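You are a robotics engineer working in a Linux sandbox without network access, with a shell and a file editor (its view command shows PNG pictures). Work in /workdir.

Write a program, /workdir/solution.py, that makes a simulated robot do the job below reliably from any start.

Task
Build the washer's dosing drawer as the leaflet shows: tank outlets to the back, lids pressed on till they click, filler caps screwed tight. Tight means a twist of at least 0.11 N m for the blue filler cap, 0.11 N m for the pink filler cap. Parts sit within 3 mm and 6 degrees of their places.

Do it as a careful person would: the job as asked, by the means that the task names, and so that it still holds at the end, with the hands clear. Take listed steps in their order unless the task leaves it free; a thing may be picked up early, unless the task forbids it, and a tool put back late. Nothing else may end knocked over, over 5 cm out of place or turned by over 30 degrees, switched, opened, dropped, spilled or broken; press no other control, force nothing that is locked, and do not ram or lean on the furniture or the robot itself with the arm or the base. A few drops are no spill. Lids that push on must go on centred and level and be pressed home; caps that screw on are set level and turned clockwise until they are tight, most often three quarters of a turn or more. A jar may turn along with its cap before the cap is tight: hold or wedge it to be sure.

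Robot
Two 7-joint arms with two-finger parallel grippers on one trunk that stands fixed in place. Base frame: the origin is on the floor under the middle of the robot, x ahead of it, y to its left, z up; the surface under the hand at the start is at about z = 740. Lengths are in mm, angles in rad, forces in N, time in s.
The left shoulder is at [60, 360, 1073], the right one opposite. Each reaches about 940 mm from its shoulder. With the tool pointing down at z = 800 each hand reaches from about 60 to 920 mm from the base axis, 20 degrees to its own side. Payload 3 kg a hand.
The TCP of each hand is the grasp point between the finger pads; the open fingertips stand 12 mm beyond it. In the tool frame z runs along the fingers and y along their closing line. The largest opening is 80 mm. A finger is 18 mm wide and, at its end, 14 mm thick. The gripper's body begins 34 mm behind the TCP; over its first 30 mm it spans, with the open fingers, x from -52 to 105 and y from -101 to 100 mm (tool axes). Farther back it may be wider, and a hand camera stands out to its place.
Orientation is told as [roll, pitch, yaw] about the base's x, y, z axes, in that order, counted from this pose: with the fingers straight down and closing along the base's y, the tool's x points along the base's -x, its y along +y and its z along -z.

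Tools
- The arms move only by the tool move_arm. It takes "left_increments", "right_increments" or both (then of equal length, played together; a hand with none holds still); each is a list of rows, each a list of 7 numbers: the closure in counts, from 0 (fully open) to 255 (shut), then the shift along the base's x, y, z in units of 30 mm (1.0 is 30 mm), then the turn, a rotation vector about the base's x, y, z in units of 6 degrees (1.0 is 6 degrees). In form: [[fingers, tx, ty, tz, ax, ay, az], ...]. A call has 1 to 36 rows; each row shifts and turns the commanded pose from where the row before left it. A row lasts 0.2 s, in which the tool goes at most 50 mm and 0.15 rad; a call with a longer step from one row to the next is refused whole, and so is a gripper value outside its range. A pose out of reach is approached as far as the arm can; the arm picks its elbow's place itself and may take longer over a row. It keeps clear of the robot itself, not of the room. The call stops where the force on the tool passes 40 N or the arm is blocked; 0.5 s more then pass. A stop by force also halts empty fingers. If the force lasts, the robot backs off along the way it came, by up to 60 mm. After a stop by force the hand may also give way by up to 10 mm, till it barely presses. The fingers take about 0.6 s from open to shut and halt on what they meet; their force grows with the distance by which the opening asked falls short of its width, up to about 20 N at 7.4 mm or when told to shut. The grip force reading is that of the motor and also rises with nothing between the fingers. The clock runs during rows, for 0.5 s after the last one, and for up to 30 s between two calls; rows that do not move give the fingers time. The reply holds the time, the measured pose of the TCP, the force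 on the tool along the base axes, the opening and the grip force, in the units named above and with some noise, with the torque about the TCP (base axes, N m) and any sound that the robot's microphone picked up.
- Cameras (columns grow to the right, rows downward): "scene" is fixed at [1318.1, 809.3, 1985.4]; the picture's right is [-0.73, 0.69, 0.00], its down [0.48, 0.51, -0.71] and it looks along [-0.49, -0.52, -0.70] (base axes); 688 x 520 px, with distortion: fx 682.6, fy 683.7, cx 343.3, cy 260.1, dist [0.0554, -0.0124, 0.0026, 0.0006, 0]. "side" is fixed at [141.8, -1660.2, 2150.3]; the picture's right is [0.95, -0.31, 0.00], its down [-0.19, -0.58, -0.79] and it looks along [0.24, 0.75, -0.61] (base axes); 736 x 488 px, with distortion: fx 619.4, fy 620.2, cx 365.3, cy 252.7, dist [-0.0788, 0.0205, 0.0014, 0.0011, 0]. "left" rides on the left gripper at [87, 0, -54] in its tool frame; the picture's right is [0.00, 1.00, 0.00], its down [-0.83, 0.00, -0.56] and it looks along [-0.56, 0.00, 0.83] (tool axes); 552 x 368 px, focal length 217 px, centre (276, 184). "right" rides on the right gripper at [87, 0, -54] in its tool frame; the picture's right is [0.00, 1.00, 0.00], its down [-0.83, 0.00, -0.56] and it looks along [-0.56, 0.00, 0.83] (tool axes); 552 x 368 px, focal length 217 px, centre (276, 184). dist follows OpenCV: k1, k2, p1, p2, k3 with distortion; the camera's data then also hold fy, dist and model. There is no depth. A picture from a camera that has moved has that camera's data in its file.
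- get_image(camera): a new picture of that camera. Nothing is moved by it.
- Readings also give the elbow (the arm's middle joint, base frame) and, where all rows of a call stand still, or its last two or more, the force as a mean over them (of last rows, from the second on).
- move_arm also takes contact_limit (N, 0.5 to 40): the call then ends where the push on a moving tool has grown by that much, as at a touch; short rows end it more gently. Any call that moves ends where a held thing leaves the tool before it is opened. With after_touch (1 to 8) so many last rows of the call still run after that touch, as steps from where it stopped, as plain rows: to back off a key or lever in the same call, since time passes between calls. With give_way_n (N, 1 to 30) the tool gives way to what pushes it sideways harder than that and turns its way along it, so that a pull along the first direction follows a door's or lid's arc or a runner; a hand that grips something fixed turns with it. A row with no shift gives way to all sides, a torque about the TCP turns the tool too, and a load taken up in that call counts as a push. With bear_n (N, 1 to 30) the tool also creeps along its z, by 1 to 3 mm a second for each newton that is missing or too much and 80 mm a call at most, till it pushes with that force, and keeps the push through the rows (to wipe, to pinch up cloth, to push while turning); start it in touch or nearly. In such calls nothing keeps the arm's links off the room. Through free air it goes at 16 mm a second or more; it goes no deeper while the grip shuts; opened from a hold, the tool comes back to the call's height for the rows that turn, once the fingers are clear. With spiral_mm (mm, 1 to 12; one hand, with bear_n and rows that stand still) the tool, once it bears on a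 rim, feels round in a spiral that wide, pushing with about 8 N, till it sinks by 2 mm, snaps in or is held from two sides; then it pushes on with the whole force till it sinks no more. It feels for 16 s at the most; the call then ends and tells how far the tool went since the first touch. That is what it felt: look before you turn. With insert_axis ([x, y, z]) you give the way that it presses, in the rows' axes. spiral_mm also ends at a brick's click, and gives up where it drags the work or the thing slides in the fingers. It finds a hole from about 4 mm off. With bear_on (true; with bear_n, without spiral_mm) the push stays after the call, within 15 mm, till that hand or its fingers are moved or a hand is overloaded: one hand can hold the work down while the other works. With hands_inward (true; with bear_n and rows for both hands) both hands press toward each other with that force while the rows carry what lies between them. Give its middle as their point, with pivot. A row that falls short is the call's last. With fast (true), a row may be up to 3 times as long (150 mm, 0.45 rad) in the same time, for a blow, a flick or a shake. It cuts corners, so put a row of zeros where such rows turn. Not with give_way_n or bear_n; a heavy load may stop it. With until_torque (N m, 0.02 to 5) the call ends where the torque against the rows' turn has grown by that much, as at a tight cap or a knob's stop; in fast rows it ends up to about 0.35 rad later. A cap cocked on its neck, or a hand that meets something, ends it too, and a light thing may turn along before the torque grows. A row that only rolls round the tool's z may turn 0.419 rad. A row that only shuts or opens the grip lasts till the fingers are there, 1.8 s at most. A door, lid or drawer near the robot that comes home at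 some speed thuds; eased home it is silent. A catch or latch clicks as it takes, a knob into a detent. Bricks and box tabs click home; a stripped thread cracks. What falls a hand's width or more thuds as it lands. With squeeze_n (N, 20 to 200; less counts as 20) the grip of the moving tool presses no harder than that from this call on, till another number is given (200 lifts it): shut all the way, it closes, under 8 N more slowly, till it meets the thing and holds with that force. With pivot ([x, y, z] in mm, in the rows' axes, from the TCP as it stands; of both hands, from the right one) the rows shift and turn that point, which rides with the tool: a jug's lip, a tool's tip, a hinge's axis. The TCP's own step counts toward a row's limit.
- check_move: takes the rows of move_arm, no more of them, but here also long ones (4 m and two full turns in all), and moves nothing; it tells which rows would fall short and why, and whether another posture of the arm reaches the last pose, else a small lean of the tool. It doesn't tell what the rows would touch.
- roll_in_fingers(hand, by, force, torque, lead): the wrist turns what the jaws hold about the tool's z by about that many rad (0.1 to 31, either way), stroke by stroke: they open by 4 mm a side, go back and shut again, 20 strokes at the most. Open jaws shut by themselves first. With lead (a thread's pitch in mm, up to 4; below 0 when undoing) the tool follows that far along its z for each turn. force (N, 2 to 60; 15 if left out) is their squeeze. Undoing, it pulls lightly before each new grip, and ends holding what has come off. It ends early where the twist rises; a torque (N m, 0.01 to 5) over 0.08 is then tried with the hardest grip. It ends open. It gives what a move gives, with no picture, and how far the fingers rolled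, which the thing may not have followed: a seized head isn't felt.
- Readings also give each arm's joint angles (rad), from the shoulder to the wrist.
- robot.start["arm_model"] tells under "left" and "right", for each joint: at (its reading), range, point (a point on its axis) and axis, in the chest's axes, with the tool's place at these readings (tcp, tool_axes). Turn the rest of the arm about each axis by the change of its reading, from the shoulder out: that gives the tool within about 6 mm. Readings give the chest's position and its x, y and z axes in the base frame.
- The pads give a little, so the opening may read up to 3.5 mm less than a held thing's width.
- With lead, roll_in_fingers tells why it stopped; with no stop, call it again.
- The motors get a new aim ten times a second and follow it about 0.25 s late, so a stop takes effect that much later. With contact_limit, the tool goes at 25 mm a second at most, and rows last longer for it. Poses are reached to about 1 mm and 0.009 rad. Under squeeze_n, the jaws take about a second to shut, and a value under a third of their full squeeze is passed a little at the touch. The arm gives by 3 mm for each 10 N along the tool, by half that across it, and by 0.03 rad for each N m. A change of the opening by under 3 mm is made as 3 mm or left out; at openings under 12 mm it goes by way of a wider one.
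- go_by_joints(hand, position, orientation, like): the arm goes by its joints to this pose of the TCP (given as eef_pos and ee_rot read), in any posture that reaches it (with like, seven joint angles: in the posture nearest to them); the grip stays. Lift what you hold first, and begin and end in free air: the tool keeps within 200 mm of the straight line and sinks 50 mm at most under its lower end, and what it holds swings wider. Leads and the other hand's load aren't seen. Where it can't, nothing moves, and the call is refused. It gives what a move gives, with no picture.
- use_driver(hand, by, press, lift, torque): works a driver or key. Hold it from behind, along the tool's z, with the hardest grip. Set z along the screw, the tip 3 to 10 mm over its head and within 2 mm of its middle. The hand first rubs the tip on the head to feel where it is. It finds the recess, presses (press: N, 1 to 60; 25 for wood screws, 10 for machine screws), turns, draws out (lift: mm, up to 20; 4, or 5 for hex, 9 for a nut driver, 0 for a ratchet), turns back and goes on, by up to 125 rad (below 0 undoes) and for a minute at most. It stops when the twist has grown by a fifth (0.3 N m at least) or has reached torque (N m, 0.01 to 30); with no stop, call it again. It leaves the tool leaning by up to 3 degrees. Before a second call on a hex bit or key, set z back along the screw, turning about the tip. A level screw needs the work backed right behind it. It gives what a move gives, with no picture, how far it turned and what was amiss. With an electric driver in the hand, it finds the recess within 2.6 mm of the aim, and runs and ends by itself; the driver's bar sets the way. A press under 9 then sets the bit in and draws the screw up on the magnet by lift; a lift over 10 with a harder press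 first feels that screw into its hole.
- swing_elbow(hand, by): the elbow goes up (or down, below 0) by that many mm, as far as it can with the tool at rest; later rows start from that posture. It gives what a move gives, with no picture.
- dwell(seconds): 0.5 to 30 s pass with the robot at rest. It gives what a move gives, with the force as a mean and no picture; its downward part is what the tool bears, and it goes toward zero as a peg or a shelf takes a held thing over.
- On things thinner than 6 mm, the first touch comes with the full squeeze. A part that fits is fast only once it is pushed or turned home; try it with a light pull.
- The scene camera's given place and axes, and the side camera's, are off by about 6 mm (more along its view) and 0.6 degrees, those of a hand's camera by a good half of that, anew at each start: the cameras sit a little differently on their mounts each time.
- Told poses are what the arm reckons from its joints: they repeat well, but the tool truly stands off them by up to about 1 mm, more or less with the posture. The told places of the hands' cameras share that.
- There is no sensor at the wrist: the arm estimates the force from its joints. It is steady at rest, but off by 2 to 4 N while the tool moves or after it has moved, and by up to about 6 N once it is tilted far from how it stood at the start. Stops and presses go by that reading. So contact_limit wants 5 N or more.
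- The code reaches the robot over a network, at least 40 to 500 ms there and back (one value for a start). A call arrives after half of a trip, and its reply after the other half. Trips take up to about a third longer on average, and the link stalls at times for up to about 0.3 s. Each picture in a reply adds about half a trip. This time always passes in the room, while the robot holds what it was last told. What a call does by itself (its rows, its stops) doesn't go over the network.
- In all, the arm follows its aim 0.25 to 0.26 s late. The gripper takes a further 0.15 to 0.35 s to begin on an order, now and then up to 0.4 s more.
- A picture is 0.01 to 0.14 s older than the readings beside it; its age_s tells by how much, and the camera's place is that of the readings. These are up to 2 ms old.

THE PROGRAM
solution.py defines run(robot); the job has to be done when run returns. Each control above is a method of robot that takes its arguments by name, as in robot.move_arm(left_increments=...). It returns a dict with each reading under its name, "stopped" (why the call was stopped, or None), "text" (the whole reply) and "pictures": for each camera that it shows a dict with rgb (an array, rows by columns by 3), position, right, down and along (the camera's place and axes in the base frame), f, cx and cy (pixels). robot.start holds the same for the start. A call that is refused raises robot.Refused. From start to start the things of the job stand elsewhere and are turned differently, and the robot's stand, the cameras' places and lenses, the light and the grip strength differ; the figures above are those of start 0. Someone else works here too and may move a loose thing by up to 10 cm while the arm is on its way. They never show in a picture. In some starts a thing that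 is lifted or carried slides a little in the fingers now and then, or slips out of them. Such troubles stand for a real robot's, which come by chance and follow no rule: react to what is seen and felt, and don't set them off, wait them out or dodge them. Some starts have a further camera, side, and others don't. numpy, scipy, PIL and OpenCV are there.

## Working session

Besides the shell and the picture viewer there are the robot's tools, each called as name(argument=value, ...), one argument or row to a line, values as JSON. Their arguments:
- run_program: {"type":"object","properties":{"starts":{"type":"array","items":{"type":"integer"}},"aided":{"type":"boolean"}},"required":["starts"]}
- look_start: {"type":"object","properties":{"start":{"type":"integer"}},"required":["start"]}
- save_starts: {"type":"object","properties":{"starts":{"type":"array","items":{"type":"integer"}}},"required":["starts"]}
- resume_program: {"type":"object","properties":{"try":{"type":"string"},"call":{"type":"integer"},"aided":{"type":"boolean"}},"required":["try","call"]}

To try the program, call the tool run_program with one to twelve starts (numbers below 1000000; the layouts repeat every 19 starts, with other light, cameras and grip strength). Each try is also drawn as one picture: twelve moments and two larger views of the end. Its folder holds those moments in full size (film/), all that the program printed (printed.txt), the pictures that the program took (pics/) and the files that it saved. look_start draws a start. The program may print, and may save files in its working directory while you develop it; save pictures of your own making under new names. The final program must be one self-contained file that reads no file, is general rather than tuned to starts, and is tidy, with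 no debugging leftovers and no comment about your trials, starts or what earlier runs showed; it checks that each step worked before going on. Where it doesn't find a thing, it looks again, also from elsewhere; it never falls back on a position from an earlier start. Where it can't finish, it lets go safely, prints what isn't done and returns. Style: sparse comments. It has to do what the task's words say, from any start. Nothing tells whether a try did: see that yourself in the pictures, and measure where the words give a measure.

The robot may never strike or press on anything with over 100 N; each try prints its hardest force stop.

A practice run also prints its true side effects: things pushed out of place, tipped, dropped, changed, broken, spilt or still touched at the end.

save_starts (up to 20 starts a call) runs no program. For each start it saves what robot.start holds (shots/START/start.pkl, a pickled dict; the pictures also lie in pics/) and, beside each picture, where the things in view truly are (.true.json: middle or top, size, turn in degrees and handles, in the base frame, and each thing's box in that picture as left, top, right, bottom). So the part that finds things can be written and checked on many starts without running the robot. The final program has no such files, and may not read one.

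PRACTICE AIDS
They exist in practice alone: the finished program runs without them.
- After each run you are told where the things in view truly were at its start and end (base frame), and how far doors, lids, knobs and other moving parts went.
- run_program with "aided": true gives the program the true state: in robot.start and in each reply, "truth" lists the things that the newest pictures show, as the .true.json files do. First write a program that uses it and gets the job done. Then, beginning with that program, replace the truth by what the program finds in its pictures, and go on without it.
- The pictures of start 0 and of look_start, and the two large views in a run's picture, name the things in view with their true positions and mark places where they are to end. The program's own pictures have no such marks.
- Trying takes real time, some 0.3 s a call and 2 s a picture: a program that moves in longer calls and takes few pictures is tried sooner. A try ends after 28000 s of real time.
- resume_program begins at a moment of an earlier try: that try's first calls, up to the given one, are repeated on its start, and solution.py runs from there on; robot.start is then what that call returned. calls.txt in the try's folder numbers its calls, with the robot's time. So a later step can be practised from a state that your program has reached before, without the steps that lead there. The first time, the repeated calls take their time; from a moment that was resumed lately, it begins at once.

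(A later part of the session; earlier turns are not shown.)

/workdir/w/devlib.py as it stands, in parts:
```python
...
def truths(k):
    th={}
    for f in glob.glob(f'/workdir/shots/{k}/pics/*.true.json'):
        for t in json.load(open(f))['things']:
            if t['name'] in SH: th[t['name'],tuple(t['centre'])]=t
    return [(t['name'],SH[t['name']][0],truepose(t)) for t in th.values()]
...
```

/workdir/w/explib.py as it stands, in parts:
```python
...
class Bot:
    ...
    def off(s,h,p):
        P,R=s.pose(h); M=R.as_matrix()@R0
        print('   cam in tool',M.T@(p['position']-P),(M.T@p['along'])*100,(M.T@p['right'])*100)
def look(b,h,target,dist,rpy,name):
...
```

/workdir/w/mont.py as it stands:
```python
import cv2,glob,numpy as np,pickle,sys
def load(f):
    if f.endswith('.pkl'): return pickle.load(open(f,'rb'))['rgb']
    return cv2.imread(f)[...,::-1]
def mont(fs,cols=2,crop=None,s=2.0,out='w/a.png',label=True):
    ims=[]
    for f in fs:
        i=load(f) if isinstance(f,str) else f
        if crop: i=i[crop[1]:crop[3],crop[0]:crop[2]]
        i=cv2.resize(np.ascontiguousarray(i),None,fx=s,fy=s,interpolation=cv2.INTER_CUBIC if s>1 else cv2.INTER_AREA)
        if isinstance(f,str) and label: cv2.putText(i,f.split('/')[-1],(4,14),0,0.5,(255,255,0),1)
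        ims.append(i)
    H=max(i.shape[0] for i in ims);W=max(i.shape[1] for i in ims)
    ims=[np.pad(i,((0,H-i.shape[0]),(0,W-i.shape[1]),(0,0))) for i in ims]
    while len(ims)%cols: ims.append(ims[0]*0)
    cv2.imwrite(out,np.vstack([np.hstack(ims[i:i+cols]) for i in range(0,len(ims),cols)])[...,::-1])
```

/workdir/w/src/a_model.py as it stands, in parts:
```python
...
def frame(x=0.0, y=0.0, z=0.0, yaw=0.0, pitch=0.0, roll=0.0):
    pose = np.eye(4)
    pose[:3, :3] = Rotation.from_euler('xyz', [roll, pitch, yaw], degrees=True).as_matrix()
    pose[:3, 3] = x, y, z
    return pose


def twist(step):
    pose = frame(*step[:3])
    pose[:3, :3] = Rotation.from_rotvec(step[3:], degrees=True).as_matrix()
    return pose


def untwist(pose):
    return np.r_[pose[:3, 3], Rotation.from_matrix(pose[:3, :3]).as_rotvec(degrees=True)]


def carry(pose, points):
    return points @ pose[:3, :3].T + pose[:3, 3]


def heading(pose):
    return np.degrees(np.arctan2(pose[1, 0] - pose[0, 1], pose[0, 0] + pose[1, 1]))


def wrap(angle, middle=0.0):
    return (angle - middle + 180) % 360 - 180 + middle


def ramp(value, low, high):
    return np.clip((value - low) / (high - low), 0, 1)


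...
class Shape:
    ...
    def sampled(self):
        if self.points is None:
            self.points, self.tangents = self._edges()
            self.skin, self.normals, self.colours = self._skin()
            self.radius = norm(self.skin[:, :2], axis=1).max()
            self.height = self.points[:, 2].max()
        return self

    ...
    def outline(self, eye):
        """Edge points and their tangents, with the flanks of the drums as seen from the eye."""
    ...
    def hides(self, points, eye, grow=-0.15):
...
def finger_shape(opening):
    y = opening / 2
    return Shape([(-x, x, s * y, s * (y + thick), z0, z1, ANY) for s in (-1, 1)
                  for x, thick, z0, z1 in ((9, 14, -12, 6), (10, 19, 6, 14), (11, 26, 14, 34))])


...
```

```bash
cd /workdir; cat > w/src/b_vision.py <<'EOF'
# ---------------------------------------------------------------- seeing

ON_TABLE = np.array([1, 1, 0.02, 0.02, 0.02, 1])
HUES = {BLUE: (148, 0.10, 0.22), PINK: (32, 0.02, 0.10), YELLOW: (-54, 0.15, 0.35), TEAL: (177, 0.12, 0.3)}


def sample(picture, pixels, how=cv2.INTER_LINEAR):
    return cv2.remap(picture, pixels.astype(np.float32), None, how)


class View:
    """A hand camera's picture, with the place it was taken from."""

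    def __init__(self, picture, hand):
        axes = np.column_stack([picture['right'], picture['down'], picture['along']])
        self.told = frame(*picture['position'])
        self.told[:3, :3] = Rotation.from_matrix(axes).as_matrix()
        self.hand, self.tool = hand, hand.pose
        self.fingers = finger_shape(hand.opening)
        self.focus, self.centre = picture['f'], np.array([picture['cx'], picture['cy']]) - 0.5
        self.rgb = np.asarray(picture['rgb'])
        self.limit = np.array([self.rgb.shape[1] - 4, self.rgb.shape[0] * 0.92])
        levels = self.rgb.astype(np.float32)
        self.slopes = [cv2.Sobel(levels, -1, 1, 0) / 8, cv2.Sobel(levels, -1, 0, 1) / 8]
        self.faint = 4 + 1.5 * np.median(norm(self.slopes[0], axis=2))
        self.colours = self._colours(cv2.GaussianBlur(levels, (0, 0), 0.8))
        self.free = np.ones(self.rgb.shape[:2], np.float32)
        for span in self.fingers.spans:
            corners = np.array(list(itertools.product(*(span + (-1.5, 1.5)))))
            hull = cv2.convexHull(self.pixels(carry(inv(self.pose) @ self.tool, corners)).astype(np.int32))
            cv2.fillConvexPoly(self.free, hull, 0)
        self.free[int(self.limit[1]):] = 0

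    @property
    def pose(self):
        return self.told @ self.hand.mount

    @staticmethod
    def _colours(levels):
        """How well each pixel goes with each colour, once the colour cast is taken out."""
        red, green, blue = np.log(levels + 12).transpose(2, 0, 1)
        chroma = (red - (green + blue) / 2) + 0.866j * (blue - green)
        plain = chroma[(levels.min(2) > 70) & (levels.min(2) < 235) & (np.abs(chroma) < 0.22)]
        cast = np.median(plain.real) + 1j * np.median(plain.imag)
        for reach in (0.1, 0.06, 0.04):
            cast = np.append(plain[np.abs(plain - cast) < reach], cast).mean()
        chroma = (chroma - cast) * ramp(765 - levels.sum(2), 0, 25)
        strength, bright = np.abs(chroma), levels.mean(2)
        maps = {PALE: ramp(strength, 0.16, 0.08), ANY: np.ones_like(bright)}
        around = cv2.medianBlur(bright.astype(np.uint8), 71) + 8.0
        maps[DARK] = ramp(bright / around, 0.95, 0.65) * ramp(strength, 0.25, 0.15)
        for colour, (hue, low, high) in HUES.items():
            off = np.abs(wrap(np.angle(chroma, deg=True) - hue))
            maps[colour] = ramp(strength, low, high) * (ramp(off, 60, 30) if colour == PINK else ramp(off, 26, 13))
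        return [maps[colour].astype(np.float32) for colour in range(ANY + 1)]

    def pixels(self, points):
        return points[..., :2] / points[..., 2:].clip(1) * self.focus + self.centre

    def visible(self, points, shape, pose, others):
        """Indices of those points of the shape that show in the picture."""
        uv = self.pixels(carry(inv(self.pose) @ pose, points))
        shown = np.flatnonzero(((uv > 3) & (uv < self.limit)).all(1))
        blocks = [(shape, pose, -0.15), (self.fingers, self.tool, 1.2)] + [(*other, 0.8) for other in others]
        for block, at, grow in blocks:
            eye = (inv(at) @ self.pose)[:3, 3]
            shown = shown[~block.hides(carry(inv(at) @ pose, points[shown]), eye, grow)]
        return shown

    def edges(self, shape, pose, others=()):
        """The edge points that show, their pixels and the edges' normals in the picture."""
        seen = inv(self.pose) @ pose
        points, tangents = shape.outline(inv(seen)[:3, 3])
        shown = self.visible(points, shape, pose, others)
        points, tangents = points[shown], tangents[shown]
        uv = self.pixels(carry(seen, points))
        way = self.pixels(carry(seen, points + 0.1 * tangents)) - uv
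        length = norm(way, axis=1)
        keep = length * carry(seen, points)[:, 2] > 0.03 * self.focus
        return points[keep], uv[keep], way[keep, ::-1] * (-1, 1) / length[keep, None]

    def profiles(self, uv, normals, offsets):
        """Steepness of the picture across each edge point, at the given offsets in pixels."""
        at = uv[:, None] + offsets[:, None] * normals[:, None]
        across, down = (sample(slope, at, cv2.INTER_CUBIC) for slope in self.slopes)
        nx, ny = normals.T[:, :, None, None]
        return (norm(across * nx + down * ny, axis=2) - 0.6 * norm(down * nx - across * ny, axis=2)).clip(0)

    def colour_match(self, shape, pose, others):
        """For each colour of the shape, how well its visible skin goes with it."""
        seen = inv(self.pose) @ pose
        facing = ((inv(seen)[:3, 3] - shape.sampled().skin) * shape.normals).sum(1) > 25
        shown = np.flatnonzero(facing & (shape.colours != ANY))
        shown = shown[self.visible(shape.skin[shown], shape, pose, others)]
        u, v = self.pixels(carry(seen, shape.skin[shown])).round().astype(int).T
        colours = shape.colours[shown]
        return {c: self.colours[c][v, u][colours == c] for c in set(colours)}

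    def plan(self, xs, ys, z):
        """Pixels of a level grid at height z."""
        grid = np.dstack([*np.meshgrid(xs, ys), np.full((len(ys), len(xs)), z)])
        return self.pixels(carry(inv(self.pose), grid))


class Edges:
    """A shape's edges in one view, with what the picture shows across each of them."""

    def __init__(self, view, shape, pose, others, reach):
        self.view = view
        points, uv, normals = view.edges(shape, pose, others)
        self.count = len(points)
        if not self.count:
            return
        seen = inv(view.pose) @ pose
        at = carry(seen, points)
        pull = view.focus / at[:, 2:] * np.c_[normals, -(normals * at[:, :2]).sum(1) / at[:, 2]]
        own = pull @ seen[:3, :3]
        self.by_part = np.c_[own, np.radians(np.cross(points, own))]
        self.by_camera = -np.c_[pull, np.radians(np.cross(at, pull))]
        offsets = np.arange(-reach - 0.5, reach + 0.6, 0.5)
        steep = view.profiles(uv, normals, offsets)
        before, here, after = steep[:, :-2], steep[:, 1:-1], steep[:, 2:]
        self.reach = reach
        self.offsets = offsets[1:-1] + 0.25 * (after - before) / np.maximum(2 * here - before - after, 1e-6)
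        self.peaks = np.where((here >= before) & (here > after), here ** 2 / (here ** 2 + view.faint ** 2), 0)

    def support(self, steps, blur):
        """For each step of the part, how much of its edges would lie on edges of the picture."""
        spread_out = self.peaks.copy()
        for shift in range(1, int(4 * blur) + 1):
            faded = self.peaks * np.exp(-0.125 * (shift / blur) ** 2)
            spread_out[:, shift:] = np.maximum(spread_out[:, shift:], faded[:, :-shift])
            spread_out[:, :-shift] = np.maximum(spread_out[:, :-shift], faded[:, shift:])
        columns = (2 * (steps @ self.by_part.T + self.reach)).round().astype(int)
        return spread_out[np.arange(self.count), columns.clip(0, spread_out.shape[1] - 1)].sum(1)

    def matches(self, expected, blur):
        """The offset of the nearest picture edge for each point, and how far to trust it."""
        trust = self.peaks / (1 + ((self.offsets - expected[:, None]) / blur) ** 2) ** 2
        best = np.arange(self.count), trust.argmax(1)
        return self.offsets[best], trust[best]


def edges_in(views, shape, pose, others, reach):
    found = [Edges(view, shape, pose, others, reach) for view in views]
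    return [edges for edges in found if edges.count >= 8]


def fit(shape, guess, views, slack, others=()):
    """The pose near the guess at which the shape's edges meet those of the pictures.

    slack holds the likely error of the guess along and about the shape's own axes.
    """
    pose, slack = guess, np.array(slack, float)
    if not shape.turns:
        slack[5] = 0.01
    dice = np.random.default_rng(0)
    sets = edges_in(views, shape, pose, others, 16)
    if not sets:
        return guess
    total = sum(edges.count for edges in sets)
    best = np.zeros((1, 6))
    for width, blur in ((1.0, 1.5), (0.35, 1.0), (0.12, 0.7)):
        steps = np.vstack([best, best[dice.integers(len(best), size=1200)]
                           + width * slack * dice.standard_normal((1200, 6))])
        score = sum(edges.support(steps, blur) for edges in sets) / total
        best = steps[np.argsort(0.002 * ((steps / slack) ** 2).sum(1) - score)[:12]]
    pose = pose @ twist(best[0])
    for blur in (1.5, 0.9):
        sets, step = edges_in(views, shape, pose, others, 4), np.zeros(6)
        for _ in range(5):
            weight = np.diag(2 / slack ** 2)
            pull = -weight @ untwist(inv(guess) @ pose)
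            for edges in sets:
                offsets, trust = edges.matches(edges.by_part @ step, blur)
                weight = weight + edges.by_part.T * trust @ edges.by_part
                pull = pull + edges.by_part.T @ (trust * offsets)
            step = np.linalg.solve(weight, pull)
        pose = pose @ twist(step)
    return pose


def likeness(shape, pose, views, others=(), blur=1.0):
    """From 0 to 1, how well the pictures bear out the shape at this pose."""
    sets = edges_in(views, shape, pose, others, 3)
    total = sum(edges.count for edges in sets)
    if total < 0.1 * len(shape.sampled().points) + 10:
        return 0.0
    lines = sum(edges.support(np.zeros((1, 6)), 0.6 * blur)[0] for edges in sets) / total
    shown = [view.colour_match(shape, pose, others) for view in views]
    hues = [np.concatenate([s[c] for s in shown if c in s]) for c in set().union(*shown)]
    hues = [np.mean(hue) for hue in hues if len(hue) >= 6]
    return lines * np.mean(ramp(np.array(hues), -0.2, 0.7)) if hues else 0.0


def stencil(shape, rest):
    """What shows of a resting shape from above: rows of x, y, height, map, weight and edge angle."""
    eye = carry(inv(rest), np.array([[0, 0, 1e5]]))[0]
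    points, tangents = shape.outline(eye)
    tangents = tangents @ rest[:3, :3].T
    keep = np.abs(tangents[:, 2]) < 0.3
    for aside in ((-1, -1, 0), (1, 1, 0), (1, -1, 0), (-1, 1, 0)):
        keep &= ~shape.hides(points, eye + 2e4 * np.array(aside) @ rest[:3, :3])
    lines = carry(rest, points[keep])
    rows = [np.c_[lines, np.full((len(lines), 2), (-1, 1 / len(lines))),
                  np.arctan2(tangents[keep, 1], tangents[keep, 0])]]
    keep = (shape.normals @ rest[2, :3] > 0.6) & (shape.colours != ANY) & ~shape.hides(shape.skin, eye)
    colours = set(shape.colours[keep])
    for colour in colours:
        patch = carry(rest, shape.skin[keep & (shape.colours == colour)])
        rows.append(np.c_[patch, np.full((len(patch), 3), (colour, 0.4 / len(patch) / len(colours), 0))])
    for i, block in enumerate(rows):
        rows[i] = block[np.random.default_rng(0).permutation(len(block))[:40 if i else 130]]
        rows[i][:, 4] *= len(block) / len(rows[i])
    rows = np.vstack(rows)
    rows[:, 2] = 4 * np.round((rows[:, 2] - rows[:, 2].max()) / 4) + rows[:, 2].max()
    return rows


def scan(shape, rest, views, area, count=4):
    """Likely poses of a shape that rests like this somewhere in the area (x0, x1, y0, y1)."""
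    rows = stencil(shape, rest)
    size = norm(rows[:, :2], axis=1).max()
    cell = 2 if size < 50 else 3
    rim = int(size / cell) + 2
    xs, ys = (np.arange(low - rim * cell, high + rim * cell, cell) for low, high in (area[:2], area[2:]))
    fine = [np.arange(len(a) * cell) + a[0] - (cell - 1) / 2 for a in (xs, ys)]
    maps = {}
    for z in set(rows[:, 2]):
        kinds = set(rows[rows[:, 2] == z, 3].astype(int))
        sums, cover = dict.fromkeys(kinds, 0), 0
        for view in views:
            uv = view.plan(xs, ys, z)
            free = sample(view.free, uv)
            cover = cover + free
            for kind in kinds:
                layer = sample(view.colours[kind], uv) if kind >= 0 else grain(view, view.plan(*fine, z), cell)
                sums[kind] = sums[kind] + free * layer
        maps.update({(z, kind): sums[kind] / np.maximum(cover, min(len(views), 1.6)) for kind in kinds})
    high, wide = len(ys) - 2 * rim, len(xs) - 2 * rim
    best, yaws = np.full((high, wide), -1, np.float32), np.zeros((high, wide))
    turns = shape.turns if abs(rest[2, 2]) > 0.9 else 1
    for yaw in np.arange(0, 360 / turns, min(8, 90 * cell / size)) if turns else [0]:
        score = np.zeros((high, wide), np.float32)
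        cells = (rows[:, :2] @ frame(yaw=yaw)[:2, :2].T / cell).round().astype(int) + rim
        for (i, j), (_, _, z, kind, weight, angle) in zip(cells, rows):
            layer = maps[z, kind][j:j + high, i:i + wide]
            if kind < 0:
                layer = (layer * np.complex64(-np.exp(-2j * (angle + np.radians(yaw))))).real
            score += np.float32(weight) * layer
        yaws[score > best] = yaw
        best = np.maximum(best, score)
    poses = []
    for _ in range(count):
        j, i = np.unravel_index(best.argmax(), best.shape)
        poses.append(frame(xs[i + rim], ys[j + rim], 0, yaws[j, i]) @ rest)
        cv2.circle(best, (int(i), int(j)), 6, -1, -1)
    return poses


def grain(view, uv, cell):
    """Edges on a level grid as complex numbers, whose angle is twice that of the edge's normal."""
    plan = sample(view.rgb, uv).astype(np.float32)
    across, along = cv2.Sobel(plan, -1, 1, 0) / 8, cv2.Sobel(plan, -1, 0, 1) / 8
    xx, yy, xy = ((a * b) @ np.ones(3, np.float32) for a, b in ((across, across), (along, along), (across, along)))
    field = np.dstack([xx - yy, 2 * xy]) / (xx + yy + np.float32(2 * view.faint ** 2))[..., None]
    field = cv2.resize(cv2.blur(field, (2 * cell - 3, 2 * cell - 3)), None, fx=1 / cell, fy=1 / cell,
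                       interpolation=cv2.INTER_AREA)
    return field[..., 0] + 1j * field[..., 1]
EOF
cat > /tmp/det.py <<'EOF'
exec(open('/workdir/w/devlib.py').read())
class H: mount=np.eye(4)
ks=eval(sys.argv[1])
for k in ks:
    s=pickle.load(open(f'shots/{k}/start.pkl','rb')); th=truths(k); o=[]
    for h in ('left','right'):
        hd=H(); hd.pose=frame(*s[h+'_eef_pos']); hd.opening=80; v=View(s['pictures'][h],hd)
        for n,sh,T in th:
            if n!='drawer tub' and (T[1,3]>0)!=(h=='left'): continue
            t0=time.time()
            area=(450,950,-200,600) if h=='left' else (450,950,-600,200)
            rest=frame(z=T[2,3]); c=scan(sh,rest,[v],area); t1=time.time()
            c=[q@frame(yaw=a) for q in c for a in ((0,180) if sh.turns==1 else (0,))]
            f=[fit(sh,q,[v],np.array([2.5,2.5,1.5,.02,.02,2])) for q in c]; l=[likeness(sh,q,[v]) for q in f]
            same=[T2 for n2,_,T2 in th if n2==n]
            good=[min(norm((q-T2)[:2,3]) for T2 in same)<12 and (sh.turns==0 or abs(wrap((heading(q)-heading(T))*sh.turns))<10) for q in f]
            g=max([a for a,b in zip(l,good) if b],default=0); b=max([a for a,b in zip(l,good) if not b],default=0)
            o.append('%s%s %02d/%02d%s'%(n[0],n.split()[-1][:3],g*100,b*100,'!' if g<=b+.03 else ''))
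            if k==ks[0] and len(sys.argv)>2: print(n,round(t1-t0,2),round(time.time()-t1,2))
    print(k,' '.join(sorted(o)),flush=True)
EOF
export OMP_NUM_THREADS=1 OPENBLAS_NUM_THREADS=1; time python3 /tmp/det.py "[1,2]" t
```

```text
drawer tub 1.61 0.88
blue tank 0.86 0.29
filter tube 0.03 0.03
level float 0.03 0.03
drawer front 0.91 0.18
blue tank lid 0.37 0.08
blue filler cap 0.03 0.03
drawer tub 1.33 0.83
pink tank 0.89 0.25
filter tube 0.03 0.04
level float 0.04 0.03
gel flap 0.18 0.03
pink tank lid 0.36 0.07
pink filler cap 0.04 0.04
1 bcap 80/45 blid 68/52 btan 77/60 dfro 00/42! dtub 62/32 dtub 68/42 ftub 48/22 ftub 61/26 gfla 60/20 lflo 78/13 lflo 81/15 pcap 79/38 plid 63/56 ptan 70/50
2 bcap 80/45 blid 81/57 btan 81/60 dfro 63/53 dtub 58/21 dtub 70/32 ftub 52/19 ftub 69/42 gfla 71/29 lflo 82/16 lflo 84/15 pcap 45/55! plid 71/57 ptan 64/46
real	0m19.201s
user	0m18.558s
sys	0m0.633s
```

```bash
cd /workdir; export OMP_NUM_THREADS=1 OPENBLAS_NUM_THREADS=1; (python3 /tmp/det.py "[0,3,4,5,6,7,8,9]" > /tmp/o1 &  python3 /tmp/det.py "range(10,19)" > /tmp/o2; wait); cat /tmp/o1 /tmp/o2
```

```text
0 bcap 67/43 blid 69/51 btan 83/66 dfro 66/53 dtub 70/42 dtub 75/49 ftub 00/33! ftub 59/29 gfla 84/24 lflo 76/14 lflo 78/40 pcap 38/57! plid 85/46 ptan 84/68
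3 bcap 74/59 blid 56/49 btan 64/50 dfro 52/47 dtub 54/25 dtub 74/46 ftub 46/19 ftub 67/22 gfla 71/12 lflo 79/14 lflo 79/34 pcap 47/52! plid 78/55 ptan 80/64
4 bcap 73/50 blid 74/54 btan 79/61 dfro 00/41! dtub 68/39 dtub 70/45 ftub 56/17 ftub 69/22 gfla 75/35 lflo 77/13 lflo 83/16 pcap 86/56 plid 66/53 ptan 77/55
5 bcap 82/45 blid 68/43 btan 65/53 dfro 69/60 dtub 58/26 dtub 67/22 ftub 61/28 ftub 67/25 gfla 59/35 lflo 81/38 lflo 87/15 pcap 79/56 plid 62/67! ptan 72/53
6 bcap 80/41 blid 66/48 btan 74/56 dfro 63/56 dtub 64/41 dtub 70/35 ftub 55/41 ftub 58/23 gfla 63/24 lflo 69/15 lflo 79/31 pcap 80/58 plid 74/55 ptan 81/62
7 bcap 85/45 blid 70/59 btan 75/55 dfro 64/47 dtub 61/39 dtub 65/33 ftub 55/23 ftub 64/20 gfla 65/35 lflo 79/25 lflo 80/14 pcap 87/44 plid 63/48 ptan 68/50
8 bcap 84/48 blid 73/51 btan 63/51 dfro 62/49 dtub 53/36 dtub 64/38 ftub 00/20! ftub 51/17 gfla 27/19 lflo 74/14 lflo 79/14 pcap 75/55 plid 53/61! ptan 58/44
9 bcap 71/40 blid 71/45 btan 78/57 dfro 64/49 dtub 63/44 dtub 73/36 ftub 53/26 ftub 66/22 gfla 80/28 lflo 77/13 lflo 79/14 pcap 75/51 plid 74/57 ptan 84/62
10 bcap 80/51 blid 72/53 btan 81/67 dfro 69/56 dtub 61/25 dtub 75/51 ftub 66/28 ftub 76/31 gfla 82/35 lflo 77/16 lflo 82/35 pcap 65/56 plid 63/65! ptan 67/51
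11 bcap 76/53 blid 71/55 btan 85/66 dfro 78/59 dtub 67/37 dtub 74/47 ftub 68/28 ftub 69/28 gfla 81/30 lflo 84/39 lflo 85/43 pcap 78/57 plid 73/69 ptan 76/58
12 bcap 83/49 blid 81/58 btan 82/62 dfro 72/61 dtub 33/39! dtub 68/35 ftub 43/12 ftub 60/26 gfla 52/26 lflo 61/11 lflo 84/16 pcap 66/44 plid 59/39 ptan 61/37
13 bcap 72/48 blid 71/54 btan 81/61 dfro 65/58 dtub 62/29 dtub 66/35 ftub 53/23 ftub 64/29 gfla 72/42 lflo 68/15 lflo 85/16 pcap 70/58 plid 69/59 ptan 68/51
14 bcap 87/55 blid 69/61 btan 77/59 dfro 64/52 dtub 61/34 dtub 69/44 ftub 62/21 ftub 70/24 gfla 72/32 lflo 81/15 lflo 86/32 pcap 76/52 plid 68/49 ptan 64/48
15 bcap 71/45 blid 78/51 btan 77/62 dfro 63/52 dtub 68/44 dtub 70/38 ftub 63/45 ftub 65/25 gfla 83/33 lflo 78/15 lflo 79/16 pcap 86/52 plid 68/56 ptan 75/54
16 bcap 83/45 blid 75/57 btan 79/60 dfro 63/55 dtub 68/49 dtub 76/31 ftub 00/30! ftub 60/31 gfla 75/27 lflo 81/16 lflo 82/30 pcap 82/58 plid 73/64 ptan 75/56
17 bcap 80/50 blid 71/62 btan 72/54 dfro 65/53 dtub 00/24! dtub 64/34 ftub 58/21 ftub 74/27 gfla 60/07 lflo 80/13 lflo 84/16 pcap 00/67! plid 78/53 ptan 82/67
18 bcap 76/54 blid 73/48 btan 84/68 dfro 69/54 dtub 74/29 dtub 78/43 ftub 70/31 ftub 72/37 gfla 53/24 lflo 79/38 lflo 84/32 pcap 84/58 plid 76/67 ptan 75/62
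```

```bash
cd /workdir; cat > /tmp/tab.py <<'EOF'
exec(open('/workdir/w/devlib.py').read())
class H: mount=np.eye(4)
ims=[]
for k in (0,2,4,5,8,12,14,18):
    s=pickle.load(open(f'shots/{k}/start.pkl','rb')); th=truths(k)
    xs=np.arange(350,1150,2.); ys=np.arange(-700,700,2.); acc=0;w=0
    for h in ('left','right'):
        hd=H(); hd.pose=frame(*s[h+'_eef_pos']); hd.opening=80; v=View(s['pictures'][h],hd)
        uv=v.plan(xs,ys,740); f=sample(v.free,uv)*np.exp(-((ys[:,None]-hd.pose[1,3])/100)**2/4)
        acc=acc+sample(v.rgb,uv)*f[...,None]; w=w+f[...,None]
    im=(acc/(w+1e-9)).astype(np.uint8)[::-1].copy()
    for x in range(400,1150,100): cv2.line(im,((x-350)//2,0),((x-350)//2,700),(255,0,0),1); cv2.putText(im,str(x),((x-350)//2+2,12),0,.4,(255,255,0),1)
    cv2.putText(im,str(k),(5,40),0,.8,(255,255,0),2); ims.append(im[60:-60] if 0 else im)
mont(ims,4,None,.9,'w/a.png')
EOF
python3 /tmp/tab.py
```

```text
(no output)
```

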